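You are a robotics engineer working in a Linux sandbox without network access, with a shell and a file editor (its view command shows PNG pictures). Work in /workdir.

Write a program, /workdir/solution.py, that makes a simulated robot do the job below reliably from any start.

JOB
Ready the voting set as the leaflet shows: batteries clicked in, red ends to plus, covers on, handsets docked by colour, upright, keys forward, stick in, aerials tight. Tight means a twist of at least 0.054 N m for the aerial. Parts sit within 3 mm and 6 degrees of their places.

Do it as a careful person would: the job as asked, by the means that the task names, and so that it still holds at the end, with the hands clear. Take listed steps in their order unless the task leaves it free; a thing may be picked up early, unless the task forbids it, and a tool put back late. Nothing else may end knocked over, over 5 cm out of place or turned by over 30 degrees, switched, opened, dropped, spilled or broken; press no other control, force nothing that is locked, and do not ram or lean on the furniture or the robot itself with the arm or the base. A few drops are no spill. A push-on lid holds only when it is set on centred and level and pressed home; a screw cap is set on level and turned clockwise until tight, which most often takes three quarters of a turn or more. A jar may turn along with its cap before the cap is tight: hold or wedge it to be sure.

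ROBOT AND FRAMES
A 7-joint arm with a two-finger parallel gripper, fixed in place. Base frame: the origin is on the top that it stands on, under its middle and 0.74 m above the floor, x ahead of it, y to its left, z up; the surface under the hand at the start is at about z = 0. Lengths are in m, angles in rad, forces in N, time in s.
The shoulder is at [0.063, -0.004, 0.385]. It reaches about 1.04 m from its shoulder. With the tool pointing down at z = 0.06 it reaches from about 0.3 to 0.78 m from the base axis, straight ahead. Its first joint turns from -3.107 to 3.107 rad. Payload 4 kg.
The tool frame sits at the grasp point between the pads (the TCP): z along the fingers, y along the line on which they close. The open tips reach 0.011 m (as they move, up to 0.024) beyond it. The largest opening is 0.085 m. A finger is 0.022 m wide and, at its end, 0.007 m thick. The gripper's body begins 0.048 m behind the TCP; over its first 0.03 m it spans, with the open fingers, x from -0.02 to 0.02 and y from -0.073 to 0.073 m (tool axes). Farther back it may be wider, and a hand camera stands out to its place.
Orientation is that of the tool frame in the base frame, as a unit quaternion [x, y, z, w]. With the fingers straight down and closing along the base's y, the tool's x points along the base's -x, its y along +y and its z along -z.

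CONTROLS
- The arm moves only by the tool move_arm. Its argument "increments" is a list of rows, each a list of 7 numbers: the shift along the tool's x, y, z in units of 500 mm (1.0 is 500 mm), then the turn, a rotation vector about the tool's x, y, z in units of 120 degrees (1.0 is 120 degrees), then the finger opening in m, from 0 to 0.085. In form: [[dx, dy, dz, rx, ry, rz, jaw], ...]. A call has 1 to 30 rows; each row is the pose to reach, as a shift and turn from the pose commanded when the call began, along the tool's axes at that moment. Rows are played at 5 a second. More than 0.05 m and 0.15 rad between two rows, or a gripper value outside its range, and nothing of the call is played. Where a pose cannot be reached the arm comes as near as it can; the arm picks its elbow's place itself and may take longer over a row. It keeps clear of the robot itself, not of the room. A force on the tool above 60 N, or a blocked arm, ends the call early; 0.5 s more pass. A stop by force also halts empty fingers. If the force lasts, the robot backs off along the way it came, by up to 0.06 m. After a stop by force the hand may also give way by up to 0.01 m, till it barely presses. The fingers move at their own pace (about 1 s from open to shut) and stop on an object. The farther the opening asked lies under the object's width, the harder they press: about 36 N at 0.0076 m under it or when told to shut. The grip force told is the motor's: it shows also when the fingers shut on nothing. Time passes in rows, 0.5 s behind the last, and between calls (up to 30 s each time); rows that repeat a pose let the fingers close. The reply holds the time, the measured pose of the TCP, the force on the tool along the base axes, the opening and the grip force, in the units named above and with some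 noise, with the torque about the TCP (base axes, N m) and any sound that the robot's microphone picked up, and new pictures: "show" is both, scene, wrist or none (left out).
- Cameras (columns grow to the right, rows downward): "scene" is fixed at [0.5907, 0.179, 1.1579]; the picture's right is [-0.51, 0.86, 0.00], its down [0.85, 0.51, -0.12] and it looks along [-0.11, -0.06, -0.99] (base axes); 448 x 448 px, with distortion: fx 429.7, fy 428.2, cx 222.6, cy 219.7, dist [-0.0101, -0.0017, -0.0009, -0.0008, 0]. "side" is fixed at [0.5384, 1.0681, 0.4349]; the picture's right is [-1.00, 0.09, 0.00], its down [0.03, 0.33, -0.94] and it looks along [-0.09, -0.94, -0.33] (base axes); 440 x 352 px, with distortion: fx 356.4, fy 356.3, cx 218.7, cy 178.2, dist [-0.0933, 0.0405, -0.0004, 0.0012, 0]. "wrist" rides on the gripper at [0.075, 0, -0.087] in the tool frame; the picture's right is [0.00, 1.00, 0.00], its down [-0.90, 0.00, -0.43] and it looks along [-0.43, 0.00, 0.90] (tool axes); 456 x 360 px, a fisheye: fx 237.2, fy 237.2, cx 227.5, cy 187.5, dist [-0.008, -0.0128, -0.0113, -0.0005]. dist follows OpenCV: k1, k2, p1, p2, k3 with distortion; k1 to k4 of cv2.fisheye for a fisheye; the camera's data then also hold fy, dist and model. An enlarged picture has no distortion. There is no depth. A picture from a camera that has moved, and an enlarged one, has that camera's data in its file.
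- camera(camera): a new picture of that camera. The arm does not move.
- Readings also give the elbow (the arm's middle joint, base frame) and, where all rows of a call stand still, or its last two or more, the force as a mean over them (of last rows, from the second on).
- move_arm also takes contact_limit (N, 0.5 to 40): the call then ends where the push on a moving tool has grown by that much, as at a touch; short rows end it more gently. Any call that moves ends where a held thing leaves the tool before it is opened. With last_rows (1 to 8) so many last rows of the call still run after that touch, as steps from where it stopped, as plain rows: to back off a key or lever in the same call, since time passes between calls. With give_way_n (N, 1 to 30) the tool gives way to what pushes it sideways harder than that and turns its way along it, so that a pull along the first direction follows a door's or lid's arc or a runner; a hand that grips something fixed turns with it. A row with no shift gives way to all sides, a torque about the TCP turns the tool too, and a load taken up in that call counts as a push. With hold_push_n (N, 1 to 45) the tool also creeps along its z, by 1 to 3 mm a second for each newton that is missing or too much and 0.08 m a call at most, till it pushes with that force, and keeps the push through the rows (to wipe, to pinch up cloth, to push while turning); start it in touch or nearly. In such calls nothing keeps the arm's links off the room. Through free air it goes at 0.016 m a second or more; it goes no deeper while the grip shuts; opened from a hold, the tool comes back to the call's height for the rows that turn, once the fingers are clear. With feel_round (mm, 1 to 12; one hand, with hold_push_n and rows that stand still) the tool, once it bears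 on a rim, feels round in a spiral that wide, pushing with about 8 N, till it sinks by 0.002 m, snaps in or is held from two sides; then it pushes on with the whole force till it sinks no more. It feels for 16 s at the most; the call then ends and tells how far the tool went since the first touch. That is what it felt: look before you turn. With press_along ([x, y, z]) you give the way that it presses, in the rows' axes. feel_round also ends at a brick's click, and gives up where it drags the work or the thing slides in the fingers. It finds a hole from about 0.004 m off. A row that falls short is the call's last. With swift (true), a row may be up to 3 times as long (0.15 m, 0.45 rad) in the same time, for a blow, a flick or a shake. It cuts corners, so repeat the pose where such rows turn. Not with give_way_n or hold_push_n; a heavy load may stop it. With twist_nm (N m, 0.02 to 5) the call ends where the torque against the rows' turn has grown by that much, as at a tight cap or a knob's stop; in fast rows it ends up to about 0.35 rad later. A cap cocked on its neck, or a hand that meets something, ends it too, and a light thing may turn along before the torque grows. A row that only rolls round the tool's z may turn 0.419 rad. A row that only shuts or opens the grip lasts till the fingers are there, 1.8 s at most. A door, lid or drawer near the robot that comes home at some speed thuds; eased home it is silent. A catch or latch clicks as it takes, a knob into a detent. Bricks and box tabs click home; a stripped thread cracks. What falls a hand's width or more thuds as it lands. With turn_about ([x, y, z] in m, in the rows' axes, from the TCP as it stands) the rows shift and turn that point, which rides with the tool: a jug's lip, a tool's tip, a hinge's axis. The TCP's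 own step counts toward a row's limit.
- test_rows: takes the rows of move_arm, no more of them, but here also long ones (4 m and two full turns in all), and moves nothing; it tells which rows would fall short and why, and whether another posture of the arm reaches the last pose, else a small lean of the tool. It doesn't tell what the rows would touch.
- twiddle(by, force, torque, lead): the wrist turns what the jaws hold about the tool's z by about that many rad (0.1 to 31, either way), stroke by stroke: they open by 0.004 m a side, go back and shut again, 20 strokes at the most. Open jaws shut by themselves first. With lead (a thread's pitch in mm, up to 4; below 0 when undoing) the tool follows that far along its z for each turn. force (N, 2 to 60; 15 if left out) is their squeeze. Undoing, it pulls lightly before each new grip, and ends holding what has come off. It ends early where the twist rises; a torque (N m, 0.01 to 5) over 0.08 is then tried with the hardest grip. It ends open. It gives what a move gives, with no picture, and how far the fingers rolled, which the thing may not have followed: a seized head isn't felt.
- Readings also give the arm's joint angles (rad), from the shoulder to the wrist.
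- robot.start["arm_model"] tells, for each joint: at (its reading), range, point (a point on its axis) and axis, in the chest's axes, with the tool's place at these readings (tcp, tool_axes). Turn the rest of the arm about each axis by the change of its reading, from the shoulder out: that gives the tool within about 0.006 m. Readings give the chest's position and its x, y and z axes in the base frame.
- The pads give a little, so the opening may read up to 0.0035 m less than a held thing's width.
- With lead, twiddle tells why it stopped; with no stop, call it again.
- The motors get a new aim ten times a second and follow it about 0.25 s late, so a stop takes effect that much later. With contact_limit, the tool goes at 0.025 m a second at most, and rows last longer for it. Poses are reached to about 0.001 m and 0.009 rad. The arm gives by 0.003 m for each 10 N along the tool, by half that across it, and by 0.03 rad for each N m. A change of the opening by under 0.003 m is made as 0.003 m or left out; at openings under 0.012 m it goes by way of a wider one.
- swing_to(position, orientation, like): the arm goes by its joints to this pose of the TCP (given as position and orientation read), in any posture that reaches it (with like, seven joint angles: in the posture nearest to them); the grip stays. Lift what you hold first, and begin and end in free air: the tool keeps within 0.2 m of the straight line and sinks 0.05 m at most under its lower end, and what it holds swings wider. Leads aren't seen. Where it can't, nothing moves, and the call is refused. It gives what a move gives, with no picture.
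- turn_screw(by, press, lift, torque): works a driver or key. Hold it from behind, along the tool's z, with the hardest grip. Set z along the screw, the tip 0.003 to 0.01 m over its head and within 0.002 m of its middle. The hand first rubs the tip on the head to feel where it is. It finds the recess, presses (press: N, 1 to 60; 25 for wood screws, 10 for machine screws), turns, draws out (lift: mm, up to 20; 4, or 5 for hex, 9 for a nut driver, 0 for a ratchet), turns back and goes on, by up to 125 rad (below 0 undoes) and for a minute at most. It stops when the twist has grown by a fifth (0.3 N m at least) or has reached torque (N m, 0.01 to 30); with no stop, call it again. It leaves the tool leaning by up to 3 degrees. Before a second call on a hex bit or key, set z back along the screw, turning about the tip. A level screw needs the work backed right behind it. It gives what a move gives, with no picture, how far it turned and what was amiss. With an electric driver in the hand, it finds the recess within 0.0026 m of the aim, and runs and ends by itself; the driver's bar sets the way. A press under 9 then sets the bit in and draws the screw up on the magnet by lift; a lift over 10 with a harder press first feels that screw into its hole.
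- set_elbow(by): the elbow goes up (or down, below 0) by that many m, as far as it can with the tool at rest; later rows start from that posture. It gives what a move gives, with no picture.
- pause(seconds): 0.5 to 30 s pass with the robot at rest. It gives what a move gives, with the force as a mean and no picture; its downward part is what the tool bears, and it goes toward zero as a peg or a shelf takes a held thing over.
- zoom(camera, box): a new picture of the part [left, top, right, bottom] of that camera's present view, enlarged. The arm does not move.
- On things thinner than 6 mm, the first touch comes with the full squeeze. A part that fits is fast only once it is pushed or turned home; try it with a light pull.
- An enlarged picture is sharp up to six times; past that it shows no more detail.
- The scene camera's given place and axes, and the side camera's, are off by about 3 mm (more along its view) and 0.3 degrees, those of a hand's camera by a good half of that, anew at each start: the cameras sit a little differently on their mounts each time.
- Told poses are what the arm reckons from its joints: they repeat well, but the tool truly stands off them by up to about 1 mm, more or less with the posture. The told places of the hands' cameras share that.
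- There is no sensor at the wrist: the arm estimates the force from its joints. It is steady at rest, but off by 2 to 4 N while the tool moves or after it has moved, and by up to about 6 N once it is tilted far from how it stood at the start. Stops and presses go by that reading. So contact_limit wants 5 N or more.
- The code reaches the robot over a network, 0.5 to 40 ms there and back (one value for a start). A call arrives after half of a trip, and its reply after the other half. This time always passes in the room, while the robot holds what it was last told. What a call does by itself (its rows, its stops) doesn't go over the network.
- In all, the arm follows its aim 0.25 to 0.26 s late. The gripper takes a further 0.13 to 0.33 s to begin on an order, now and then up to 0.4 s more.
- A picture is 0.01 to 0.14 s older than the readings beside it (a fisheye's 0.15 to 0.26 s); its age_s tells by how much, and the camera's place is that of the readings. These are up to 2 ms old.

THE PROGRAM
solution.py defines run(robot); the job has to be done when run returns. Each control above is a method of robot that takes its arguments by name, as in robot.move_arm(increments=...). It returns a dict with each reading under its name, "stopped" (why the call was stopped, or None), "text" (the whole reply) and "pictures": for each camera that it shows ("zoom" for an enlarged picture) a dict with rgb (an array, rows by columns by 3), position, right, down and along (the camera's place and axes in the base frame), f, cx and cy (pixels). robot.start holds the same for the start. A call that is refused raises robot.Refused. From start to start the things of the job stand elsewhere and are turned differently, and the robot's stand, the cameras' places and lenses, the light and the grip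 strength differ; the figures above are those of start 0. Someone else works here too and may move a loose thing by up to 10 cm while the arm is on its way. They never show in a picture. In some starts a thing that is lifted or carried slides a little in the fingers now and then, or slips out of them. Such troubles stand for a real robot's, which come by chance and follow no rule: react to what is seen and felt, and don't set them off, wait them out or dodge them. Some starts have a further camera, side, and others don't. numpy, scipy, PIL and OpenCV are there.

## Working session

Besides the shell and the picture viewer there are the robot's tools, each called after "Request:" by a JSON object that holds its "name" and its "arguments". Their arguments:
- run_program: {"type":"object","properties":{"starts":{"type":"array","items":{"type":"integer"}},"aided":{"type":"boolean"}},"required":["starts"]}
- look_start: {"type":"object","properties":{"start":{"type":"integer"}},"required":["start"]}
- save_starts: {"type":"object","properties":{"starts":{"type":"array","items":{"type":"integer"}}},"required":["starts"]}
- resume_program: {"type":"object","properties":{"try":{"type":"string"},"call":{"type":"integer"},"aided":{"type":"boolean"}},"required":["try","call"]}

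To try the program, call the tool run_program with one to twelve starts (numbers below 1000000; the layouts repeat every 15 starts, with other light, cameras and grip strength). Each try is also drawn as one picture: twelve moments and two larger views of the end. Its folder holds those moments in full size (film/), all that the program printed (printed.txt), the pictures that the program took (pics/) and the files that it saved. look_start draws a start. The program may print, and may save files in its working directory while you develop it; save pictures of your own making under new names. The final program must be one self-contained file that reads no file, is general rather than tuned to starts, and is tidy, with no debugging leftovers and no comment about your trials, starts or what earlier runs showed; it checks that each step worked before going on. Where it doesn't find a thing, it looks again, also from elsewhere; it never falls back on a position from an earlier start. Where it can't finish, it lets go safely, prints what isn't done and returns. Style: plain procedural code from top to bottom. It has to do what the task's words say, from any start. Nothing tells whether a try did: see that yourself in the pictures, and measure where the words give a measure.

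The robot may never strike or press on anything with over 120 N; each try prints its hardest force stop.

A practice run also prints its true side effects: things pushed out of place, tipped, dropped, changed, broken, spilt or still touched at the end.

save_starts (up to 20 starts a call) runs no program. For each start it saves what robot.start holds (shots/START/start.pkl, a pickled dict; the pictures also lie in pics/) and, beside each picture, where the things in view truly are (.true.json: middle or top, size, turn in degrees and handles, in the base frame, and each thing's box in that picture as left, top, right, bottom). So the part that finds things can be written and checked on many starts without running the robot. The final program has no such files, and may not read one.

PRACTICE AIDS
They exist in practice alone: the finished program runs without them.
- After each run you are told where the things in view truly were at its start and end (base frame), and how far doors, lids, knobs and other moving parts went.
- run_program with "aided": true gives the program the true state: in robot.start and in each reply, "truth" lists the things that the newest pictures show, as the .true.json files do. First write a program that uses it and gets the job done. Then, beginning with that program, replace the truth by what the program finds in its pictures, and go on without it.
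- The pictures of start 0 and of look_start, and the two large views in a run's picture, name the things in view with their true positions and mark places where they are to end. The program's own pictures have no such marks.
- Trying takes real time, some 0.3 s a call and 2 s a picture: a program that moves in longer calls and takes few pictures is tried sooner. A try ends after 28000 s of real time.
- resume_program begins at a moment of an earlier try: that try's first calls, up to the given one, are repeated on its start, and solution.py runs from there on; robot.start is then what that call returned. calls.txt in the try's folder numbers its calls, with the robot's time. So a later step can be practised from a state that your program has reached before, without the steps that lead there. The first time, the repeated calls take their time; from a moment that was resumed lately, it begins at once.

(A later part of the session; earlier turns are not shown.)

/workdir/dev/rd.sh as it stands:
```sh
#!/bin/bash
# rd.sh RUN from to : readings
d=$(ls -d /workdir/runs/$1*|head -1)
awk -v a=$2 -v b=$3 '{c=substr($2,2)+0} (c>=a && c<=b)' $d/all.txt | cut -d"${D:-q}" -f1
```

```bash
cd /workdir/dev; cat p8_job.py
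```

```text
# ---------------------------------------------------------------- the job

def straight(grasp):
    return grasp["pitch"] == 0 and grasp["offset"] == 0


def need(*wanted):
    for name in wanted:
        if world[name]["pose"] is None:
            trouble(f"the {name} has not been found")


def cells(handset, sides=(-1, 1)):
    """The poses of a handset's empty cells; the red end points to the plus mark, at the top."""
    filled = [world[name]["seat"][1, 3] for name in family(handset) if world[name]["kind"] == "battery"]
    return [(world[handset]["pose"] @ shift(0.003, side * 0.009, 0), 0) for side in sides
            if not any(side * y > 0 for y in filled)]


def over(handset):
    """The handiest pose of the hand above a handset's bay, its posture and its cost."""
    paths = [[world[handset]["pose"] @ hand_down((0.003, 0, z), a) for z in (0.085, 0.025)] for a in (0, np.pi)]
    q, cost = passable(paths, hand_balls(0.066), obstacles(family(handset)))
    k = np.argmin(cost + 0.05 * np.abs(q - bot["joints"]).max(1))
    return paths[k][0], q[k], cost[k]


def look_into(handset):
    hover, q, cost = over(handset)
    if cost == np.inf:
        trouble(f"the hand cannot get over the {handset}")
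    set_jaw(min(bot["jaw"], 0.066))
    travel(hover, q)
    look_around()
    locate(handset)


def lay_ready(handset):
    """Sees that a handset lies on its keys where batteries and cover can be set in from above."""
    need(handset)
    if world[handset]["pose"][2, 2] < 0.9 or over(handset)[2] > 0.8:
        move_aside(handset, [LEVEL])
    if not world[handset]["top known"]:
        look_into(handset)


def click_battery(name, handset, cell, snaps):
    """Presses home a battery in a cell. One that was found lying there needs no click if it sits at full depth."""
    put(name, moved(cell, 0.004 * Z))
    top = press_home(cell[:3, 3] + 0.0114 * Z, 0.004)
    if bot["snaps"] == snaps and not (world[name]["odd"] and 0.0165 < top < 0.0192):
        world[name]["balked"] += 1
        lost(name, "did not click in")
    put_home(name, cell, handset)


def fit_battery(handset, count):
    """Clicks a battery into a handset, unless it holds that many already."""
    if len(set(family(handset)) & set(names("battery"))) >= count:
        return
    lay_ready(handset)
    loose = [name for name in names("battery") if not world[name]["home"] and world[name]["pose"] is not None]
    if not loose:
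        trouble("no further battery has been found")
    loose.sort(key=lambda name: gap(world[name]["pose"], world[handset]["pose"])[0])

    def goals():
        return [(moved(cell, 0.008 * Z), cost) for cell, cost in cells(handset)]

    def suits(grasp):
        return straight(grasp) and grasp["width"] < 0.02

    if not any(take_for(name, suits, goals, handset) for name in loose):
        name = next((name for name in loose if open_grasps(name, grasps(name), obstacles([name]))), loose[0])
        fetch(name, LEVEL, suits, goals, handset)
    goal = line_up(goals, handset)
    if not world[handset]["top known"]:
        trouble(f"the plus marks in the {handset} do not show")
    snaps = bot["snaps"]
    pushed = tuck_in(goal, -goal[:3, 0])
    press(bot["tool"][2, 3] - 0.003, 2)
    put(handset, pushed @ world[handset]["pose"])
    click_battery(let_go(0.0016), handset, moved(pushed @ goal, -0.008 * Z), snaps)


def fit_cover(colour):
    """Sets a cover on the handset of its colour and presses it home."""
    name, handset = f"{colour} cover", f"{colour} handset"
    if world[name]["home"]:
        return
    lay_ready(handset)
    need(name)

    def goals():
        return [(world[handset]["pose"] @ flat(0.003, 0, 0.0135, a), 0) for a in (0, np.pi)]

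    def suits(grasp):
        return straight(grasp) and grasp["width"] < 0.06

    fetch(name, LEVEL, suits, goals, handset)
    goal = line_up(goals, handset)
    snaps = bot["snaps"]
    pushed = tuck_in(goal, goal[:3, 0] * np.sign(goal[:3, 0] @ bot["tool"][:3, 0]))
    press(bot["tool"][2, 3] - 0.007, 4)
    put(handset, pushed @ world[handset]["pose"])
    let_go()
    press_home(apply(pushed, goal[:3, 3]), 0.002)
    if bot["snaps"] == snaps:
        lost(name, "did not click on")
    put_home(name, moved(pushed @ goal, -0.0072 * Z), handset)


def draw_dock_near():
    """Slides the dock a little, by the wall of its middle slot, if a stud is too far for the upright hand."""
    def reach(dock):
        return np.linalg.norm(apply(dock, STUDS)[:, :2] - bot["points"][1, :2], axis=1).max()

    need("dock", *names("handset"))
    if reach(world["dock"]["pose"]) < 0.716 or len(family("dock")) > 1:
        return
    steps = np.arange(-36, 37, 4) * MM
    moves = grid(steps, steps, np.arange(-12, 13, 4) * DEG)
    moves = sorted(moves, key=lambda move: np.linalg.norm(move * (1, 1, 0.12)))
    moves = [flat(x, y, 0, a) for x, y, a in moves if np.hypot(x, y) < 0.037]
    grips = [hand_down((0, -0.0442, 0.008 + tip_reach(0.0316)), a) for a in (0, np.pi)]
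    dock = world["dock"]["pose"]
    moves = [move for move in moves if reach(dock @ move) < 0.71]
    boxes = obstacles(["dock"])
    move = next((move for move in moves if room(dock @ move, thing_balls("dock"), boxes)[0] > 0.006), None)
    if move is None:
        move_aside(min(names("handset"), key=lambda name: gap(world[name]["pose"], dock)[0]), [UPRIGHT])
        trouble("there was no room to draw the dock nearer")
    paths = [[dock @ shift(z=0.07) @ grip, dock @ grip, dock @ move @ grip] for grip in grips]
    q, cost = passable(paths, hand_balls(0.044), boxes)
    if cost.min() == np.inf:
        trouble("the hand cannot get at the dock")
    grip = grips[cost.argmin()]
    set_jaw(0.044)
    travel(paths[cost.argmin()][0], q[cost.argmin()])
    look_around()
    locate("dock", dock[:3, 3])
    dock = world["dock"]["pose"]
    glide(dock @ shift(z=0.05) @ grip)
    if not approach(dock @ grip):
        trouble("the hand met something at the dock")
    set_jaw(0.028)
    glide(dock @ move @ grip, stride=0.003, contact_limit=20)
    put("dock", levelled(pose(bot["tool"][:3, :3], (*bot["tool"][:2, 3], (dock @ grip)[2, 3])) @ inverse(grip)))
    set_jaw(0.044)
    nudge(0.07 * Z, stride=0.015)
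    locate("dock", dock[:3, 3])


def slot(colour):
    """The pose of a docked handset: upright, with its keys toward the stripe."""
    return world["dock"]["pose"] @ flat(bot["slots"][colour], -0.0161, 0.0605, -90 * DEG) @ UPRIGHT


def dock_handset(colour):
    """Stands a handset in the slot of its colour."""
    name = f"{colour} handset"
    if world[name]["home"]:
        return
    need(name, "dock")
    if not world[name]["top known"]:
        lay_ready(name)

    def goals():
        return [(moved(slot(colour), 0.018 * Z), 0)]

    def suits(grasp):
        return straight(grasp) and grasp["width"] > 0.04

    fetch(name, UPRIGHT, suits, goals)
    if not world[name]["top known"]:
        trouble(f"the top of the {name} cannot be told from its foot")
    enter(goals, 0.006)
    level = (slot(colour) @ inverse(bot["held"]))[2, 3]
    if press(level - 0.004, 10, 0.002) > level + 0.009:
        nudge(0.03 * Z, stride=0.005)
        trouble(f"the {name} sticks in its slot")
    let_go(0.005)
    put_home(name, slot(colour), "dock")
    nudge(0.055 * Z, stride=0.015)


def plug_stick():
    """Pushes the receiver stick into its port till it clicks."""
    name = "stick"
    if world[name]["home"]:
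        return
    need(name, "dock")

    def goals():
        return [(world["dock"]["pose"] @ flat(0.04, 0.04, 0.0415, a), 0) for a in (0, np.pi)]

    def suits(grasp):
        return 0.015 < grasp["width"] < 0.02

    fetch(name, LEVEL, suits, goals)
    snaps = bot["snaps"]
    goal = enter(goals, 0.0035, 11)
    press(bot["tool"][2, 3] - 0.008, 20, 0.002)
    let_go(0.005)
    put(name, goal, "dock")
    if bot["snaps"] == snaps:
        press_home(goal[:3, 3] + 0.0225 * Z, 0.005)
    else:
        nudge(0.05 * Z, stride=0.015)
    if bot["snaps"] == snaps:
        lost(name, "did not click in")
    put_home(name, moved(goal, -0.0058 * Z), "dock")


def twiddle(by, torque):
    """Turns the aerial between the fingers; returns how far they rolled and why they stopped."""
    reply = note(bot["robot"].twiddle(by=by, force=25, torque=torque, lead=float(np.sign(by))))
    bot["jaw"] = bot["width"]
    return abs(float(reply["text"].split("fingers rolled:")[1].split()[0])), reply["stopped"] or ""


def screw_aerial(stud):
    """Screws an aerial onto a stud until the twist rises twice running."""
    if any(world[name]["home"] and world[name]["seat"][:2, 3] @ stud[:2] > 0 for name in names("aerial")):
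        return
    need("dock")
    loose = [name for name in names("aerial") if not world[name]["home"] and world[name]["pose"] is not None]
    if not loose:
        trouble("no further aerial has been found")
    name = min(loose, key=lambda name: np.linalg.norm(world[name]["pose"][:2, 3]))

    def goals():
        return [(world["dock"]["pose"] @ flat(*stud + 0.0515 * Z, a * DEG), 0) for a in range(0, 360, 45)]

    fetch(name, LEVEL, straight, goals)
    regard()
    goal = enter(goals, 0.003)
    level = (goal @ inverse(bot["held"]))[2, 3]
    if press(level - 0.006, 3) < level - 0.0045:
        nudge(0.03 * Z, stride=0.01)
        trouble(f"the {name} misses its stud")
    bot["holds"] = None
    turned, stops, why = 0.0, 0, ""
    while stops < 2 and turned < 40 and "nothing" not in why:
        rolled, why = twiddle(15, 0.1 if stops else 0.08)
        turned += rolled + 0.2
        stops = 0 if "twist" not in why else 1 + stops * (rolled < 0.5)
    if stops < 2 or turned < 15:
        if "nothing" not in why:
            twiddle(-min(turned + 3, 31), 0.3)
        set_jaw(0.002)
        bot["holds"] = name
        nudge(0.03 * Z, stride=0.005, contact_limit=10)
        trouble(f"the {name} does not screw on")
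    set_jaw(0.024)
    put_home(name, moved(goal, -0.0045 * Z), "dock")
    nudge(0.055 * Z, stride=0.015)


def put_right():
    """Clicks in or leaves what has fallen into its place, and sets down on the table what else lies awry."""
    for name in sorted((name for name in world if world[name]["odd"] and world[name]["pose"] is not None),
                       key=lambda name: -extent(name)[1]):
        thing = world[name]
        for handset in names("handset") if thing["kind"] == "battery" and thing["balked"] < 2 else ():
            for k, (cell, _) in enumerate(cells(handset) if world[handset]["pose"] is not None else ()):
                off = inverse(cell) @ thing["pose"]
                if np.linalg.norm(off[:3, 3] - 0.004 * Z) < 0.005 and off[0, 0] > 0.98 and thing["odd"]:
                    look_into(handset)
                    click_battery(name, handset, cells(handset)[k][0], bot["snaps"])
        if model_of(name) == "handset" and thing["top known"] and world["dock"]["pose"] is not None:
            if np.all(np.less(gap(thing["pose"], slot(thing["colour"])), (0.004, 0.15))):
                put_home(name, slot(thing["colour"]), "dock")
        if thing["odd"]:
            move_aside(name)


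def get_ready():
    if not bot["calibrated"]:
        need("dock", "leaflet")
        calibrate()
        align_scene()
        bot["calibrated"] = True


def work():
    """Goes through the steps; after trouble it frees the hand, looks again and takes up what is not done."""
    steps = [("finding the things", get_ready)]
    steps += [(f"batteries in the {colour} handset", fit_battery, f"{colour} handset", count)
              for colour in COLOURS for count in (1, 2)]
    steps += [(f"the {colour} cover", fit_cover, colour) for colour in COLOURS]
    steps += [("bringing the dock within reach", draw_dock_near)]
    steps += [(f"docking the {colour} handset", dock_handset, colour) for colour in COLOURS]
    steps += [("the stick", plug_stick), ("the left aerial", screw_aerial, STUDS[0]),
              ("the right aerial", screw_aerial, STUDS[1])]
    left, setbacks = steps, []
    while left and setbacks.count(len(left)) < 12:
        try:
            free_hand()
            survey()
            put_right()
            for k, (_, step, *arguments) in enumerate(steps):
                left = steps[k:] if len(steps) - k < len(left) else left
                step(*arguments)
            left = []
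        except Exception as why:
            print(f"{left[0][0]}: {why}")
            setbacks.append(len(left))
    return [step[0] for step in left]


def finish():
    """Leaves the hand empty and clear of the things."""
    try:
        free_hand()
        park(bot["table"])
    except Exception as why:
        print(f"clearing the hand: {why}")
        if bot["holds"]:
            nudge(-bot["tool"][2, 3] * Z, stride=0.005, contact_limit=6)
            let_go()
            back_off()


def run(robot):
    world.clear()
    bot.clear()
    bot.update({"robot": robot, "holds": None, "snaps": 0, "misses": [], "bumps": [], "jaw": 0.085,
                "gain": np.ones(3), "mount error": LEVEL, "scene error": np.zeros(3), "calibrated": False})
    note(robot.start)
    read_arm_model(robot.start)
    add("leaflet", "leaflet", "print")
    add("dock", "dock", "dark")
    for kind, colour in itertools.product(("handset", "cover"), COLOURS):
        add(f"{colour} {kind}", kind, colour)
    for number in range(1, 7):
        add(f"battery {number}", "battery", "yellow")
    for name in ("rack", "holder", "stick", "aerial 1", "aerial 2"):
        add(name, name.split()[0], PAINT[name.split()[0]])
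    first = from_above([scene_picture(robot.start["pictures"]["scene"])])
    bot["table"] = spots_on(first, cv2.erode(first["table"], disc(50)), 0.02)
    nudge(max(0.45 - bot["tool"][2, 3], 0) * Z)
    left = work()
    finish()
    print("Not done: " + "; ".join(dict.fromkeys(left)) if left else "The voting set is ready.")
```

```bash
cd /workdir/dev; cat p7_handling.py
```

```text
# ---------------------------------------------------------------- handling

def is_at(goal):
    length, angle = gap(bot["tool"], goal)
    return length < 0.025 and angle < 0.3


def take(name, planner):
    """Picks a thing up as the planner says, after a look from just above it; returns the plan, if there is one."""
    for looks in range(5):
        plan = planner()
        if plan is None:
            return None
        if looks and is_at(plan["hover"]):
            break
        set_jaw(min(bot["jaw"], plan["opening"]))
        travel(plan["hover"], plan["q"])
        set_jaw(plan["opening"])
        before = world[name]["pose"]
        look_around()
        if not world[name]["odd"]:
            locate(name)
        if looks and np.all(np.less(gap(before, world[name]["pose"]), (0.003, 0.05))):
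            plan["tool"] = world[name]["pose"] @ inverse(plan["held"])
            plan["hover"] = plan["tool"] @ shift(z=-0.055)
            break
    else:
        trouble(f"the {name} does not stay where it was seen")
    set_jaw(plan["opening"])
    glide(plan["hover"])
    bot["misses"].append(plan["tool"])
    if not approach(plan["tool"] @ shift(z=0 if world[name]["odd"] else -0.002)):
        lost(name, "could not be reached: the hand met something")
    if bot["stopped"]:
        nudge(0.001 * Z)
    else:
        settle(plan["tool"], 0.015 * Z)
    held = inverse(bot["tool"]) @ world[name]["pose"]
    set_jaw(plan["width"] - 0.009)
    play([LEVEL])
    if abs(bot["width"] - plan["width"]) > 0.0035:
        set_jaw(plan["opening"])
        glide(plan["hover"])
        lost(name, "was not between the fingers")
    bot["misses"].pop()
    held[1, 3] = 0
    bot.update({"holds": name, "held": held, "held width": bot["width"]})
    world[name].update(odd=False, home=False)
    start = bot["tool"]
    for v in plan["way"]:
        glide(moved(start, v), stride=0.015)
    return plan


def present_grasp():
    return dict(held=bot["held"], width=bot["held width"], q=bot["joints"], cost=0)


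def line_up(goals, target=None):
    """Carries what is held over the handiest of its goals, measures it and the target there; returns that goal."""
    name = bot["holds"]
    skip = family(name) + (family(target) if target in names("handset") else [])
    for looks in range(5):
        plan = best_pair([present_grasp()], goals(), obstacles(skip))
        if plan is None:
            trouble(f"the {name} cannot be brought to its place in this grip")
        hover = moved(plan["goal"] @ inverse(bot["held"]), RISE * Z)
        if looks and is_at(hover):
            return plan["goal"]
        travel(hover, plan["goal_q"])
        world[name]["unsure"] = not regard()
        look_around()
        if target:
            locate(target, plan["goal"][:3, 3])
    trouble(f"the place for the {name} does not stay where it was seen")


def press(level, force, step=0.001):
    """Pushes the tool down to a height, a force or a click, yielding sideways; returns the height reached."""
    start, base, snaps, sent = bot["tool"], bot["force"], bot["snaps"], np.zeros(3)
    for _ in range(40):
        load = bot["force"] - base
        if bot["tool"][2, 3] < level + 0.0005 or load[2] >= force:
            break
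        clicked = bot["snaps"] > snaps
        down = min(step, max(0.001, bot["tool"][2, 3] - level))
        v = np.r_[np.round(load[:2] / 4) * MM, -down]
        sent += v
        if nudge(v) or clicked:
            break
    reached = bot["tool"][2, 3]
    strained = bot["tool"][:3, 3] - start[:3, 3] - sent
    if strained[2] > 0.003:
        nudge(0.8 * strained, stride=0.01)
    return reached


def foot():
    """The middle of the held thing's underside, in the tool frame."""
    name = bot["holds"]
    return apply(inverse(bot["tool"]), (*world[name]["pose"][:2, 3], extent(name)[0]))


def lower_to(goal, above):
    """Brings the held thing exactly over a pose; returns the tool's height for that pose."""
    tool = goal @ inverse(bot["held"])
    if bot["tool"][2, 3] > tool[2, 3] + above + 0.01:
        glide(moved(tool, (bot["tool"][2, 3] - tool[2, 3]) * Z))
        if not approach(moved(tool, (above + 0.002) * Z)):
            trouble(f"the {bot['holds']} met something on its way down")
    settle(moved(tool, above * Z), foot())
    return tool[2, 3]


def feel_in(goal, depth, width=0.0, force=3.5):
    """Lowers the held thing into an opening, feeling round that wide if it lands on the rim; tells whether it is in."""
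    level = lower_to(goal, depth + 0.002)
    if press(level, force) > level + 0.45 * depth and width:
        play([LEVEL] * 5, hold_push_n=4, feel_round=width, press_along=(-bot["tool"][2, :3]).tolist())
        press(level, force - 2)
    if bot["tool"][2, 3] < level + 0.45 * depth:
        return True
    nudge(0.03 * Z, stride=0.01)
    return False


def enter(goals, depth, force=3.5):
    """Sets the held thing into its opening in the dock, measuring afresh while it does not go in; returns its pose."""
    for wider in (0, 1.5, 3):
        goal = line_up(goals, "dock")
        lower_to(goal, 0.02)
        locate("dock", goal[:3, 3])
        goal = min(goals(), key=lambda option: gap(option[0], goal)[1])[0]
        if feel_in(goal, depth, 3 + wider, force):
            return goal
    trouble(f"the {bot['holds']} does not go in")


def tuck_in(goal, ahead):
    """Lowers the held thing into a recess front end first, slides it against the end wall and levels it.

    The light handset is pushed along a little by that; returns how far.
    """
    length, _, thickness = HALF[world[bot["holds"]]["kind"]]
    edge = goal[:3, 3] + length * ahead - thickness * Z
    tilted = shift(*edge) @ turn(np.cross(Z, ahead), 7 * DEG) @ shift(*-edge) @ goal
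    if not feel_in(moved(tilted, -0.0025 * ahead), 0.0035):
        trouble(f"the {bot['holds']} does not go in")
    glide(moved(tilted, 0.002 * ahead) @ inverse(bot["held"]), stride=0.001)
    glide(moved(goal, 0.0045 * ahead) @ inverse(bot["held"]), stride=0.001)
    return shift(*(world[bot["holds"]]["pose"] - goal)[:2, 3] - 0.0007 * ahead[:2])


def let_go(play_room=0.008):
    name, bot["holds"] = bot["holds"], None
    set_jaw(bot["width"] + 2 * play_room)
    return name


def set_down(goal):
    """Sets what is held down on the table and lifts the hand clear."""
    name = bot["holds"]

    def if_free():
        free = room(goal, thing_balls(world[name]["kind"]), obstacles(family(name)))[0]
        return [(goal, 0)] if free > 0.008 else []

    line_up(if_free)
    tool = goal @ inverse(bot["held"])
    glide(moved(tool, (bot["tool"][2, 3] - tool[2, 3]) * Z))
    if not glide(moved(tool, 0.005 * Z), stride=0.005, contact_limit=8):
        settle(moved(tool, 0.003 * Z), foot())
        press(tool[2, 3] - 0.016, 3)
    astray = abs(bot["tool"][2, 3] - tool[2, 3]) > 0.004
    let_go()
    put(name, pose(goal[:3, :3], (*world[name]["pose"][:2, 3], goal[2, 3])))
    back_off()
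    if astray:
        bot["bumps"].append((goal, HALF[world[name]["kind"]]))
    if astray or world[name]["unsure"]:
        lost(name, "did not come to rest as planned")


def drag_out(name):
    """Draws a thing that cannot be gripped into the open, with the closed finger tips pressed on it."""
    plan = plan_drag(name, obstacles(family(name)))
    if plan:
        (hover, near, *_), q, v = plan
        world[name]["drawn from"].append(world[name]["pose"][:3, 3])
        set_jaw(0)
        travel(hover, q)
        if approach(near):
            press(near[2, 3] - 0.02, 6, 0.002)
            nudge(v, stride=0.005, contact_limit=20)
            nudge(-RISE * near[:3, 2], stride=0.015)


def move_aside(name, rests=None, depth=2, next_grip=None):
    """Takes a thing to a free and handy place: in several steps if it has to be tipped, after moving what blocks it."""
    T, kind = world[name]["pose"], world[name]["kind"]
    rests = rests or [attitude(T)]

    def fitting():
        return [grasp for grasp in grasps(name) if can_rest(kind, grasp["held"], rests)]

    def planner(without=()):
        return plan_aside(name, open_grasps(name, fitting(), obstacles(family(name) + list(without))), rests, next_grip)

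    plan = take(name, planner)
    if plan:
        set_down(plan["goal"])
        return
    grips = [grasp["held"] for grasp in fitting() if can_rest(kind, grasp["held"], [attitude(T)])]
    if depth and grips and not any(np.allclose(how[2], attitude(T)[2]) for how in rests):
        move_aside(name, next_grip=grips[0])
        move_aside(name, rests, depth=0)
        return
    halfway = [how for how in RESTS[kind] if abs(how[2] @ rests[0][2]) + abs(how[2] @ attitude(T)[2]) < 0.5]
    if depth > 1 and halfway and not grips:
        move_aside(name, halfway, depth=1)
        move_aside(name, rests, depth=1)
        return
    loose = [other for other, thing in world.items() if thing["kind"] in RESTS and other != name
             and thing["pose"] is not None and gap(thing["pose"], T)[0] < 0.16
             and (not thing["home"] or thing["kind"] == "handset" and world[name]["balked"] > 2)]
    loose.sort(key=lambda other: gap(world[other]["pose"], T)[0])
    groups = [[other] for other in loose] + [loose[:k] for k in range(2, len(loose) + 1)] if depth else []
    for group in groups:
        if planner([member for other in group for member in family(other)]):
            for other in group:
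                move_aside(other, depth=0)
            move_aside(name, rests, 0, next_grip)
            return
    world[name]["balked"] += 1
    for group in [[]] + groups if world[name]["balked"] > 1 else ():
        if plan_drag(name, obstacles([member for other in group + [name] for member in family(other)])):
            for other in group:
                move_aside(other, depth=0)
            drag_out(name)
            break
    if world[name]["balked"] % 3 == 0:
        world[name]["blanks"].append(T)
    lost(name, "lies where the hand cannot get at it")


def take_for(name, suits, goals, handset):
    """Picks a thing up in a grip that suits one of its goals; tells whether there is such a grip."""
    def planner():
        options = open_grasps(name, [grasp for grasp in grasps(name) if suits(grasp)], obstacles(family(name)))
        return best_pair(options, goals(), obstacles(family(name) + family(handset)))

    return take(name, planner) is not None


def fetch(name, how, suits, goals, handset=None):
    """Picks a thing up for one of its goals; sets it down handily first, and then its handset, if no grip suits."""
    if not take_for(name, suits, goals, handset):
        move_aside(name, [how])
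        if not take_for(name, suits, goals, handset):
            if handset:
                move_aside(handset, [LEVEL])
            trouble(f"the {name} cannot be brought to its place")


def press_home(point, travel_left):
    """Presses on a point with the closed finger tips, to a click or as hard as a fit needs; returns their height."""
    tool = hand_down(point + tip_reach(0) * Z, yaw_of(bot["tool"]))
    glide(moved(bot["tool"], max(0, tool[2, 3] + 0.012 - bot["tool"][2, 3]) * Z))
    set_jaw(0)
    glide(moved(tool, 0.008 * Z))
    settle(moved(tool, 0.003 * Z), tip_reach(0) * Z)
    reached = press(tool[2, 3] - travel_left - 0.004, 47, 0.003)
    nudge((tool[2, 3] + 0.045 - bot["tool"][2, 3]) * Z)
    return reached - tip_reach(0)


def back_off():
    """Draws the hand up, or back along the fingers, whichever way is clearer."""
    balls, boxes = load_balls(), obstacles(family(bot["holds"]))
    if min(room(bot["tool"], balls, boxes)[0], height(bot["tool"], balls)[0]) < 0.02:
        ways = [0.06 * Z, -0.06 * bot["tool"][:3, 2]]
        free = [room([moved(bot["tool"], v * k) for k in (0.3, 0.6, 1)], balls, boxes) for v in ways]
        nudge(ways[np.argmax(np.sum(free, 1))], stride=0.012)


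def free_hand():
    """Sets down whatever the hand still holds."""
    back_off()
    if bot["holds"]:
        name = bot["holds"]
        plan = plan_aside(name, [present_grasp()], RESTS[world[name]["kind"]])
        if plan is None:
            trouble(f"there is no place to set the {name} down")
        set_down(plan["goal"])
```

```bash
cd /workdir/dev; cat lg.sh; ./lg.sh 050_start143 618 680; echo; ./lg.sh 050_start135 865 950
```

```text
#!/bin/bash
# lg.sh RUN [from_call [to_call]] : compact log
d=$(ls -d /workdir/runs/$1*|head -1)
awk -v a=${2:-0} -v b=${3:-99999} '{c=substr($2,2)+0} ($2 !~ /^c/) || (c>=a && c<=b)' $d/log.txt | sed -e 's/-0\.0\b/0/g' -e 's/ 0\.0\b/ 0/g' -e 's/; the commanded pose.*measured o//' -e 's/^ *//' | cut -c1-${W:-150}
703.6 c619    -> 0.1412
703.6 c619   let_go 0.0050
704.7 c620    -> orange handset
706.0 c621   take green handset fn
706.0 c621   move_aside green handset list
706.0 c621    take green handset fn
725.0 c628     top lead 0.62
725.0 c628     locate f043 green handset d [0.0 -0.4 -0.4 0 0 0.2] share 0.93 at [297.8 358.1 11.1 0 0 -119.0]
736.8 c637     -> {pitch=-0.524 offset=-0.046 width=0.050 opening=0.066 cost=1.501 total=2.199}
736.8 c637    set_down [410.0 350.0 62.0 -23.5 -87.8 -23.5]
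736.8 c637     line_up fn
736.8 c637      low way len 0.09 top 0.087 0.3s q [1.76, 1.33, 0.66, 1.59, 0.43, 0.82, -2.31]
747.7 c641      followed miss 0.0004 q [1.4, 1.22, 0.07, 1.57, 1.03, 1.14, -2.73]
748.7 c643      regard f044 green handset d [-0.3 0.2 1.0 0 -0.5 0.1] share 0.87 at [408.9 350.4 121.3 -23.8 -88.0 -23.4]
748.7 c644      -> [410.0 350.0 62.0 -23.5 -87.8 -23.5]
756.0 c650     press 0.0064 3
757.5 c652      -> 0.0282
757.5 c652     let_go
759.1 c653      -> green handset
760.8 c654     trouble the green handset did not come to rest as planned
760.8 c654   survey
768.8 c658    REFUSED swing_to it found no way there; nothing moved
774.3 c665    fallen f045 green handset [414.2 348.5 61.6 -23.7 -88.0 -24.0] yaw -162 tilt 90 truth None 0.9s
774.3 c665    overview f046
774.3 c665    examine green handset
793.4 c674     fallen f047 green handset [413.3 347.7 61.7 -26.2 -87.6 -25.4] yaw 109 tilt 90 truth None 1.4s
793.4 c674   take green handset fn
799.4 c679    top lead nan
799.4 c679    locate f048 green handset d [0.6 0.6 -0.4 0.5 0 0] share 0.84 at [413.7 348.3 62.6 -23.8 -87.7 -23.8]

1020.5 c865    -> 0.1406
1020.5 c865   let_go 0.0050
1021.7 c866    -> blue handset
1023.0 c867   take stick fn
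1033.1 c874    locate f061 stick d [4.9 -0.9 0.3 0 0 0.1] share 0.81 at [200.6 -200.8 35.3 0 0 -126.6]
1038.4 c879    locate f062 stick d [0.0 2.5 0.1 0 0 -0.5] share 0.86 at [202.6 -202.3 35.4 0 0 -127.1]
1049.4 c888    -> {pitch=-0.785 offset=0.000 width=0.019 opening=0.035 cost=2.641 total=2.686}
1049.4 c888   line_up fn dock
1049.4 c888    trouble the stick cannot be brought to its place in this grip
1049.4 c888   set_down [290.0 -330.0 23.0 0 0 -120.0]
1049.4 c888    line_up fn
1049.4 c888     low way len 0.16 top 0.123 0.3s q [-0.72, 1.18, 0.17, 1.15, 0.08, 1.57, 0.3]
1051.9 c889     followed miss 0.0012 q [-0.76, 1.18, 0.1, 1.15, 0.12, 1.57, 0.26]
1052.9 c891     regard f063 stick d [-0.3 -0.4 -0.4 -1.3 0 0] share 0.59 at [291.0 -329.3 82.6 -0.4 1.3 -120.4]
1052.9 c892     -> [290.0 -330.0 23.0 0 0 -120.0]
1057.6 c895    press 0.0341 3
1060.5 c899     -> 0.0508
1060.5 c899    let_go
1061.6 c900     -> stick
1063.4 c901   survey
1068.8 c908    overview f064
1068.8 c908   take stick fn
1074.7 c911    moved stick [2.1 2.0 0 0 0 27.0]
1074.7 c912    locate f065 stick d [0.1 -0.8 -0.7 0 0 -3.2] share 0.71 at [288.1 -328.3 22.3 0 0 -120.0]
1078.1 c916    locate f066 stick d [0.6 -0.3 -0.5 0 0 0.3] share 0.79 at [288.2 -328.4 22.5 0 0 -119.8]
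1086.1 c922    -> {pitch=0.000 offset=0.000 width=0.019 opening=0.035 cost=0.040 total=0.115}
1086.1 c922   line_up fn dock
1086.1 c922    low way len 0.26 top 0.149 0.2s q [-0.3, 0.54, 0, 2.19, 0, 0.42, -0.47]
1089.5 c923    followed miss 0.0009 q [-0.18, 0.54, 0.15, 2.19, -0.18, 0.42, -0.29]
1090.5 c925    regard f067 stick d [-0.1 0.1 -0.1 0.7 -0.1 -0.1] share 0.95 at [387.2 -100.9 122.6 0.2 -1.2 -133.9]
1090.5 c927    locate f068 dock d [0.2 -1.3 -0.1 0 0 0] share 0.99 at [384.4 -43.3 21.9 0 0 -133.9]
1090.5 c927    -> [385.5 -99.9 63.4 0 0 -133.9]
1098.4 c935   locate f069 dock d [0.1 0 -0.1 0 0 0] share 0.99 at [384.3 -43.4 21.9 0 0 -133.9]
1098.4 c935   feel_in [385.4 -99.9 63.4 0 0 -133.9] 0.0035 3 11
1101.3 c938    press 0.0890 11
1107.2 c946     -> 0.0929
1113.7 c947    !! stopped in row 5: it sank and bears again, or is held from two sides [] z 91.1 F [-0.7, -0.4, 2.6] w 0.0188
1115.2 c948    press 0.0890 9
```

```bash
cd /workdir/dev; ./rd.sh 050_start143 640 656; grep -c "did not come to rest" /workdir/runs/04[6-9]*/log.txt /workdir/runs/050*/log.txt | grep -v ':0'; ./lg.sh 050_start146 1005 1100;  ./lg.sh 049_start123 880 1100
```

```text
745.8 c640 [395.0 357.7 81.2 139.3 -37.1 79.8] F [-0.4, 0.7, -1.0] M [0.04, -0.11, 0.12] w 0.05 38.1 
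747.7 c641 [395.8 357.6 81.6 139.1 -37.2 79.9] F [0.3, 0.4, -1.1] M [0.14, -0.04, 0.02] w 0.05 37.5 
748.7 c642 [395.6 357.5 81.5 139.0 -37.0 79.9] F [0.3, 0.4, -1.1] M [0.15, -0.05, 0.02] w 0.05 37.7 
749.5 c645 [397.3 357.1 81.4 139.6 -37.8 80.0] F [0.0, 1.1, -1.1] M [0.06, 0.04, 0.1] w 0.05 37.0 
752.3 c646 [396.5 357.7 28.4 139.4 -37.4 79.7] F [-0.2, 0.8, 1.4] M [0.15, 0.07, -0.01] w 0.05 26.1 
753.2 c647 [396.5 357.8 28.4 139.4 -37.3 79.9] F [-2.6, 0.6, 9.4] M [0.01, 0.2, -0.01] w 0.05 37.5 
754.2 c648 [397.6 358.1 28.4 139.5 -37.7 79.3] F [-3.8, 0.0, 11.7] M [0.19, -0.42, 0.04] w 0.05 37.5 
755.1 c649 [397.5 358.2 28.3 139.2 -37.6 79.8] F [-2.7, 1.4, 17.3] M [-0.11, 0.0, -0.05] w 0.05 37.1 
756.0 c650 [397.4 358.3 28.2 138.7 -37.5 80.4] F [-2.5, 0.7, 21.6] M [0.2, -0.33, 0.06] w 0.05 37.4 
756.7 c651 [397.4 358.4 28.2 138.5 -37.5 80.6] F [-3.0, 0.8, 23.9] M [-0.12, -0.16, -0.1] w 0.05 37.5 
757.5 c652 [397.4 358.4 28.2 138.5 -37.5 80.7] F [-3.7, -0.1, 25.8] M [-0.08, -0.18, 0.17] w 0.05 37.9 
759.1 c653 [397.2 358.4 28.1 138.6 -37.6 80.7] F [-0.4, 1.0, -1.5] M [0.02, -0.18, 0.09] w 0.066 0.1 
760.8 c654 [350.3 382.7 43.8 139.2 -37.2 79.1] F [0.5, -0.8, -0.7] M [0.25, -0.21, 0.12] w 0.066 0.1 
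762.1 c655 [355.9 442.2 131.8 147.2 -47.4 80.1] F [0.1, 0.1, -0.8] M [0.16, -0.14, -0.02] w 0.066 0.1 
765.5 c656 [501.2 192.7 281.0 138.7 -53.5 37.0] F [-0.4, 2.2, -0.5] M [-0.23, -0.24, 0.16] w 0.066 0.0 
/workdir/runs/046_start102/log.txt:1
/workdir/runs/046_start104/log.txt:1
/workdir/runs/048_start116/log.txt:1
/workdir/runs/050_start143/log.txt:1
1235.6 c1011   locate f081 stick d [4.3 2.7 -0.4 0 0 0.4] share 0.76 at [353.1 -157.7 34.6 0 0 -102.9]
1241.3 c1016   locate f082 stick d [0.1 1.3 0.4 0 0 1.1] share 0.81 at [354.3 -158.1 35.0 0 0 -101.8]
1252.6 c1025   -> {pitch=-0.524 offset=0.000 width=0.019 opening=0.035 cost=1.938 total=2.033}
1252.6 c1025  line_up fn dock
1252.6 c1025   low way len 0.27 top 0.181 0.3s q [-0.45, 0.97, -0.26, 1.37, -0.12, 1.24, -0.62]
1256.3 c1026   followed miss 0.0019 q [-0.26, 0.95, 0.09, 1.39, -0.38, 1.29, -0.41]
1257.3 c1028   regard f083 stick d [-0.2 -2.0 -0.8 15.3 0.3 0] share 0.70 at [503.6 -40.8 123.8 6.7 -19.3 -143.5]
1257.3 c1030   locate f084 dock d [-0.5 -1.0 -0.4 0 0 -0.1] share 0.94 at [512.7 15.4 21.6 0 0 -144.5]
1257.3 c1030   trouble the stick cannot be brought to its place in this grip
1257.3 c1030  set_down [450.0 150.0 23.0 0 0 -60.0]
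1257.3 c1030   line_up fn
1257.3 c1030    low way len 0.28 top 0.230 0.3s q [0.46, 1.27, 0.08, 0.95, 0.02, 1.72, 0.13]
1264.3 c1032    followed miss 0.0007 q [0.39, 1.27, -0.1, 0.95, 0.17, 1.72, 0.03]
1265.3 c1034    regard f085 stick d [0.6 1.3 0.5 0.1 0 -0.1] share 0.78 at [451.2 149.4 83.4 0 -0.4 -59.7]
1265.3 c1035    -> [450.0 150.0 23.0 0 0 -60.0]
1273.1 c1041   press 0.0268 3
1277.7 c1047    -> 0.0416
1277.7 c1047   let_go
1279.4 c1048    -> stick
1281.0 c1049  survey
1288.0 c1056   overview f086
1288.0 c1056  take stick fn
1294.0 c1059   moved stick [4.1 7.9 0 0 0 6.1]
1294.0 c1060   trouble the stick does not show clearly
1294.0 c1060   locate f087 stick d [0.8 -2.4 -0.2 -180.0 0.9 0] share 0.26 at [461.6 157.3 22.8 -157.9 86.4 0]
1294.0 c1060  survey
1299.0 c1066   fallen f088 stick [473.1 168.0 17.4 30.6 -45.1 -19.4] yaw -36 tilt 54 truth None 0.8s
1299.0 c1066   overview f089
1299.0 c1066   examine stick
1315.7 c1073    fallen f090 stick [462.6 157.5 5.5 44.4 90.9 95.8] yaw 125 tilt 86 truth None 1.2s
1315.7 c1073  take stick fn
1315.7 c1073  move_aside stick list
1315.7 c1073   take stick fn
1326.3 c1078    locate f091 stick d [-0.9 0.2 0 0 0.5 0] share 0.84 at [462.8 157.3 4.9 49.1 94.1 94.1]
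1337.7 c1087    -> {pitch=-0.524 offset=0.000 width=0.019 opening=0.035 cost=2.098 total=2.470}
1337.7 c1087   set_down [470.0 170.0 23.0 0 0 0]
1337.7 c1087    line_up fn
1337.7 c1087     low way len 0.03 top 0.091 0.2s q [1.07, 1.39, 0.53, 1.08, 0.18, 1.52, -2.4]
1347.3 c1091     followed miss 0.0004 q [0.94, 1.35, 0.22, 1.07, 0.44, 1.57, -2.57]
1348.3 c1093     regard f092 stick d [0.4 0.2 -1.0 0.8 0 0.2] share 0.82 at [470.6 170.3 81.8 0.9 0.2 0.2]
1348.3 c1094     -> [470.0 170.0 23.0 0 0 0]
1354.8 c1099    press 0.0157 3
1035.1 c890    -> 0.1415
1035.1 c890   let_go 0.0050
1036.2 c891    -> blue handset
1037.5 c892   take stick fn
1045.7 c899    locate f065 stick d [-4.1 0.5 -0.3 0 0 0.2] share 0.76 at [212.1 -227.6 34.7 0 0 56.5]
1054.2 c906    locate f066 stick d [-0.1 -3.9 0.3 0 0 0.1] share 0.67 at [215.3 -229.8 35.0 0 0 56.6]
1065.6 c915    -> {pitch=-0.524 offset=0.000 width=0.019 opening=0.035 cost=1.828 total=2.152}
1065.6 c915   line_up fn dock
1065.6 c915    low way len 0.54 top 0.220 0.3s q [0.92, 0.75, 0.62, 2.17, 0.48, 0.27, 1.27]
1074.0 c918    followed miss 0.0004 q [0.27, 0.7, -0.29, 2.15, 1.3, 0.75, 0.52]
1075.0 c920    regard f067 stick d [0.2 3.4 -0.5 -6.4 0 -0.1] share 0.58 at [472.1 25.9 123.8 -2.6 8.3 -144.9]
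1075.0 c922    locate f068 dock d [-0.2 -0.7 -0.1 0 0 -0.1] share 0.93 at [460.9 -27.4 21.9 0 0 35.0]
1075.0 c922    -> [470.7 28.3 63.4 0 0 -145.0]
1080.3 c927   locate f069 dock d [0 -0.3 0 0 0 0] share 0.93 at [461.1 -27.7 22.0 0 0 35.0]
1080.3 c927   feel_in [470.9 28.0 63.5 0 0 -145.0] 0.0035 3 11
1083.2 c930    press 0.0850 11
1087.5 c936     -> 0.0907
1104.4 c937    press 0.0850 9
1108.0 c942     -> 0.0907
1109.1 c943    -> False
1109.1 c943   line_up fn dock
1109.1 c943    low way len 0.03 top 0.145 0.3s q [0.9, 0.75, 0.61, 2.17, 0.47, 0.26, 1.29]
1110.3 c944    followed miss 0.0005 q [0.27, 0.7, -0.27, 2.15, 1.29, 0.72, 0.53]
1111.3 c946    regard f070 stick d [-0.1 -0.6 0.5 5.7 0.1 0.2] share 0.57 at [470.6 28.5 124.0 2.2 -7.0 -144.4]
1111.3 c948    locate f071 dock d [0.3 0.4 -0.1 0 0 -0.1] share 0.95 at [461.0 -27.2 21.9 0 0 34.9]
1111.3 c948    -> [470.9 28.5 63.4 0 0 -145.1]
1118.3 c955   locate f072 dock d [-0.2 -0.4 -0.2 0 0 0] share 0.93 at [461.2 -27.7 21.8 0 0 35.0]
1118.3 c955   feel_in [471.0 28.0 63.3 0 0 -145.0] 0.0035 4.5000 11
1124.0 c961    press 0.0847 11
1128.3 c967     -> 0.0908
1145.0 c968    press 0.0847 9
1149.3 c974     -> 0.0907
1150.5 c975    -> False
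1150.5 c975   line_up fn dock
1150.5 c975    low way len 0.03 top 0.145 0.3s q [0.89, 0.74, 0.6, 2.17, 0.46, 0.26, 1.3]
1151.6 c976    followed miss 0.0009 q [0.27, 0.7, -0.26, 2.15, 1.3, 0.71, 0.52]
1152.7 c978    regard f073 stick d [0.3 -1.8 0.8 6.9 0 0.1] share 0.56 at [470.4 29.1 123.4 3.1 -8.8 -144.9]
1152.7 c980    locate f074 dock d [0.1 0.2 -0.3 0 0 0] share 0.93 at [461.1 -27.4 21.7 0 0 35.0]
1152.7 c980    -> [470.9 28.3 63.2 0 0 -145.0]
1160.9 c988   locate f075 dock d [0 -0.2 0 0 0 0] share 0.93 at [461.1 -27.7 22.0 0 0 34.9]
1160.9 c988   feel_in [471.0 28.0 63.5 0 0 -145.1] 0.0035 6 11
1166.5 c994    press 0.0854 11
1170.9 c1000    -> 0.0909
1187.6 c1001   press 0.0854 9
1191.9 c1007    -> 0.0907
1193.2 c1008   -> False
1193.2 c1008  trouble the stick does not go in
1193.2 c1008  set_down [430.0 150.0 23.0 0 0 120.0]
1193.2 c1008   line_up fn
1193.2 c1008    low way len 0.12 top 0.120 0.2s q [0.44, 0.99, 0.04, 1.44, 0.02, 1.21, 0.1]
1197.9 c1010    followed miss 0.0010 q [0.26, 1.02, -0.27, 1.44, 0.26, 1.24, -0.1]
1198.9 c1012    regard f076 stick d [-1.1 4.2 -1.6 -5.6 0 -0.1] share 0.88 at [426.7 146.1 81.7 -3.5 -5.8 119.7]
1198.9 c1013    -> [430.0 150.0 23.0 0 0 120.0]
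1206.5 c1019   press 0.0272 3
1209.3 c1023    -> 0.0444
1209.3 c1023   let_go
1211.1 c1024    -> stick
1212.6 c1025  survey
1219.7 c1033   overview f077
1219.7 c1033  take stick fn
1228.9 c1038   moved stick [-8.1 -16.2 0 0 0 -32.7]
1228.9 c1039   trouble the stick does not show clearly
1228.9 c1039   locate f078 stick d [-1.4 1.7 -0.1 177.2 31.5 0] share 0.28 at [445.2 158.4 22.9 -95.9 -152.4 0]
1228.9 c1039  survey
1236.9 c1047   fallen f079 stick [447.7 163.8 17.7 4.5 58.7 75.2] yaw 96 tilt 54 truth None 0.8s
1236.9 c1047   overview f080
1236.9 c1047   examine stick
1255.6 c1055    fallen f081 stick [447.9 160.4 5.6 47.5 87.3 94.7] yaw 122 tilt 85 truth None 1.2s
1255.6 c1055  take stick fn
1263.6 c1060   locate f082 stick d [-0.7 0.2 -0.1 0 -0.1 0] share 0.97 at [448.4 160.5 4.9 52.0 91.1 91.1]
1273.1 c1067   -> {pitch=-0.524 offset=0.000 width=0.019 opening=0.035 cost=2.096 total=2.770}
1273.1 c1067  line_up fn dock
1273.1 c1067   low way len 0.13 top 0.132 0.2s q [1.48, 1.31, 0.94, 2.12, 0.23, 0.34, -2.11]
1283.3 c1071   followed miss 0.0005 q [1.04, 1.05, 0.29, 2.11, 1.22, 0.81, -3.03]
1284.3 c1073   regard f083 stick d [0.3 0.8 -1.5 0.5 0.1 0] share 0.90 at [470.4 28.6 121.4 0.5 0.6 35.0]
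1284.3 c1075   locate f084 dock d [-0.4 1.2 -0.1 0 0 0] share 0.99 at [460.2 -26.9 21.9 0 0 35.0]
1284.3 c1075   -> [470.0 28.8 63.4 0 0 35.0]
1292.8 c1083  locate f085 dock d [0.1 0.2 -0.2 0 0 0] share 0.99 at [460.1 -26.7 21.8 0 0 35.0]
1292.8 c1083  feel_in [470.0 29.0 63.3 0 0 35.0] 0.0035 3 11
1298.5 c1089   press 0.0742 11
1304.2 c1097    -> 0.0769
1313.1 c1098   !! stopped in row 5: it sank and bears again, or is held from two sides [] z 74.9 F [-1.8, 1.7, 1.3] w 0.0187
1314.6 c1099   press 0.0742 9
```

```bash
cd /workdir/dev; cat mm.py; python3 mm.py 050_start146:82,83,85 049_start123:66,67,70,73,76,83; grep -n "def regard" -A62 p6_looking.py
```

```text
import sys, cv2, os, glob, numpy as np
items = [a.split(':') for a in sys.argv[1:]]
items = [(r, i) for r, ids in items for i in ids.split(',')]
ims = [cv2.imread(glob.glob(f'/workdir/runs/{r}*')[0] + f'/f{int(i):03d}.jpg') for r, i in items]
n=len(ims); cols = 1 if n==1 else 2 if n<=4 else 3 if n<=9 else 4
size = {1:900,2:560,3:420,4:330}[cols]
rows=(n+cols-1)//cols
out=np.zeros((rows*size,cols*size,3),np.uint8)
for k,(im,(r,i)) in enumerate(zip(ims,items)):
    s=size/max(im.shape[:2]); im=cv2.resize(im,None,fx=s,fy=s,interpolation=cv2.INTER_AREA if s<1 else cv2.INTER_CUBIC)[:size,:size]
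    cv2.putText(im,r[-7:]+':'+str(i),(4,18),0,0.6,(0,255,255),2)
    out[k//cols*size:k//cols*size+im.shape[0],k%cols*size:k%cols*size+im.shape[1]]=im
if os.path.exists('a.png'): os.remove('a.png')
cv2.imwrite('a.png',out)
383:def regard():
384-    """Measures how the held thing sits between the pads, in which it can slide and pivot; tells whether it shows.
385-
386-    The stick is too small to tell its distance by, so it is taken to have slid down rather than sideways.
387-    An aerial's nut hardly shows against the dock, so only a good fit counts for it.
388-    """
389-    name, tool = bot["holds"], bot["tool"]
390-    pic = shade(close_up(np.vstack([part for part, _ in body_of(name)])), name)
391-    layers, reaches = layers_of(pic, name), close_reaches(pic, world[name]["pose"])
392-    T, best = fit(layers, world[name]["pose"], (0.001, 0.0003, 0.002, 0.004, 0.02, 0.004), tool, reaches)
393-    for x, z, pitch in sorted(grid((0, -4, 4, -9, 9), (0, 5), (0, -12, 12)), key=np.linalg.norm):
394-        if best < (0.5 if pitch else 0.85):
395-            start = tool @ shift(x * MM, 0, z * MM + 0.015) @ turn(Y, pitch * DEG) @ shift(z=-0.015) @ bot["held"]
396-            other, share = fit(layers, start, (0.004, 0.0003, 0.002, 0.004, 0.12, 0.004), tool, reaches)
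397-            if share > max(0.7, best + 0.12):
398-                T, best = other, share
399-    if name == "stick":
400-        sight, sideways = world[name]["pose"][:3, 3] - pic["pose"][:3, 3], np.array([1, 1, 0.06])
401-        T = moved(T, -sight * ((T - world[name]["pose"])[:3, 3] * sideways @ sight) / (sight * sideways @ sight))
402-    if best > (0.52 if world[name]["kind"] == "aerial" else 0.3):
403-        bot["held"] = inverse(tool) @ T
404-        put(name, T)
405-    return best > 0.3
406-
407-
408-def calibrate():
409-    """Takes the hand camera's colour cast and, from the finger pads against bare table, its true seat."""
410-    set_jaw(0.085)
411-    pads, eye = [pad(bot["width"], 1), pad(bot["width"], -1)], CAMERA_MOUNT[:3, 3]
412-    corners = np.vstack([points for points, _ in pads])
413-    sights = corners[::3] - eye
414-    rays = np.vstack([eye + sights / sights[:, 2:] * (z - eye[2]) for z in np.linspace(0, 0.1, 6)])
415-    views = np.array([hand_down(spot + 0.1 * Z, a * DEG) for spot in bot["table"][::7] for a in range(0, 360, 45)])
416-    behind = carried(views, rays)
417-    bare = inland(behind.reshape(-1, 3)).reshape(len(views), -1).min(1) + 0.06
418-    bare = np.minimum(np.minimum(bare, distance(behind, 0, obstacles())), 0.04)
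419-    handy = np.argsort(np.abs(np.linalg.norm(views[:, :2, 3], axis=1) - 0.5) - 20 * bare)[:200]
420-    views, bare, layers = views[handy], bare[handy], []
421-    q, cost = passable([[view, view] for view in views], hand_balls(0.085) + [0, 0, 0, 0.02], obstacles())
422-    while len(layers) < 3 and cost.min() < np.inf:
423-        k = np.argmin(cost - 100 * bare + 0.1 * np.abs(q - bot["joints"]).max(1))
424-        travel(views[k], q[k])
425-        cost[[np.all(np.less(gap(view, views[k]), (0.05, 0.5))) for view in views]] = np.inf
426-        if not layers:
427-            bot["gain"] = white_balance(wide_view()["rgb"])
428-        pic = close_up(apply(bot["tool"], corners))
429-        pic.update(pose=CAMERA_MOUNT, seen=np.ones_like(pic["seen"]))
430-        hide(pic, finger_backs(bot["width"]), 4)
431-        layers.append((pic, placed(pads, shift(*-eye)), "dark"))
432-    T, share = fit(layers, shift(*eye), [0.003] * 3 + [0.005] * 3, reaches=CLOSE_REACHES)
433-    if share > 0.4:
434-        bot["mount error"] = inverse(CAMERA_MOUNT) @ inverse(T @ shift(*-eye)) @ CAMERA_MOUNT
435-
436-
437-def align_scene():
438-    """Takes the scene camera's error from where the hand's camera finds the dock."""
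439-    before = world["dock"]["pose"]
440-    views = [before @ hand_down((0, 0, 0.25), a * 90 * DEG, 15 * DEG) for a in range(4)]
441-    q, cost = passable([[view, view] for view in views], hand_balls(0.085) + [0, 0, 0, 0.01], obstacles())
442-    for k in np.argsort(cost)[:np.sum(cost < np.inf)]:
443-        travel(views[k], q[k])
444-        T = best_fit(wide_view(), "dock", (0.01, 0.01, 0, 0, 0, 0.03), (0, -8, 8))
445-        if T is not None and gap(T, before)[0] < 0.025:
```

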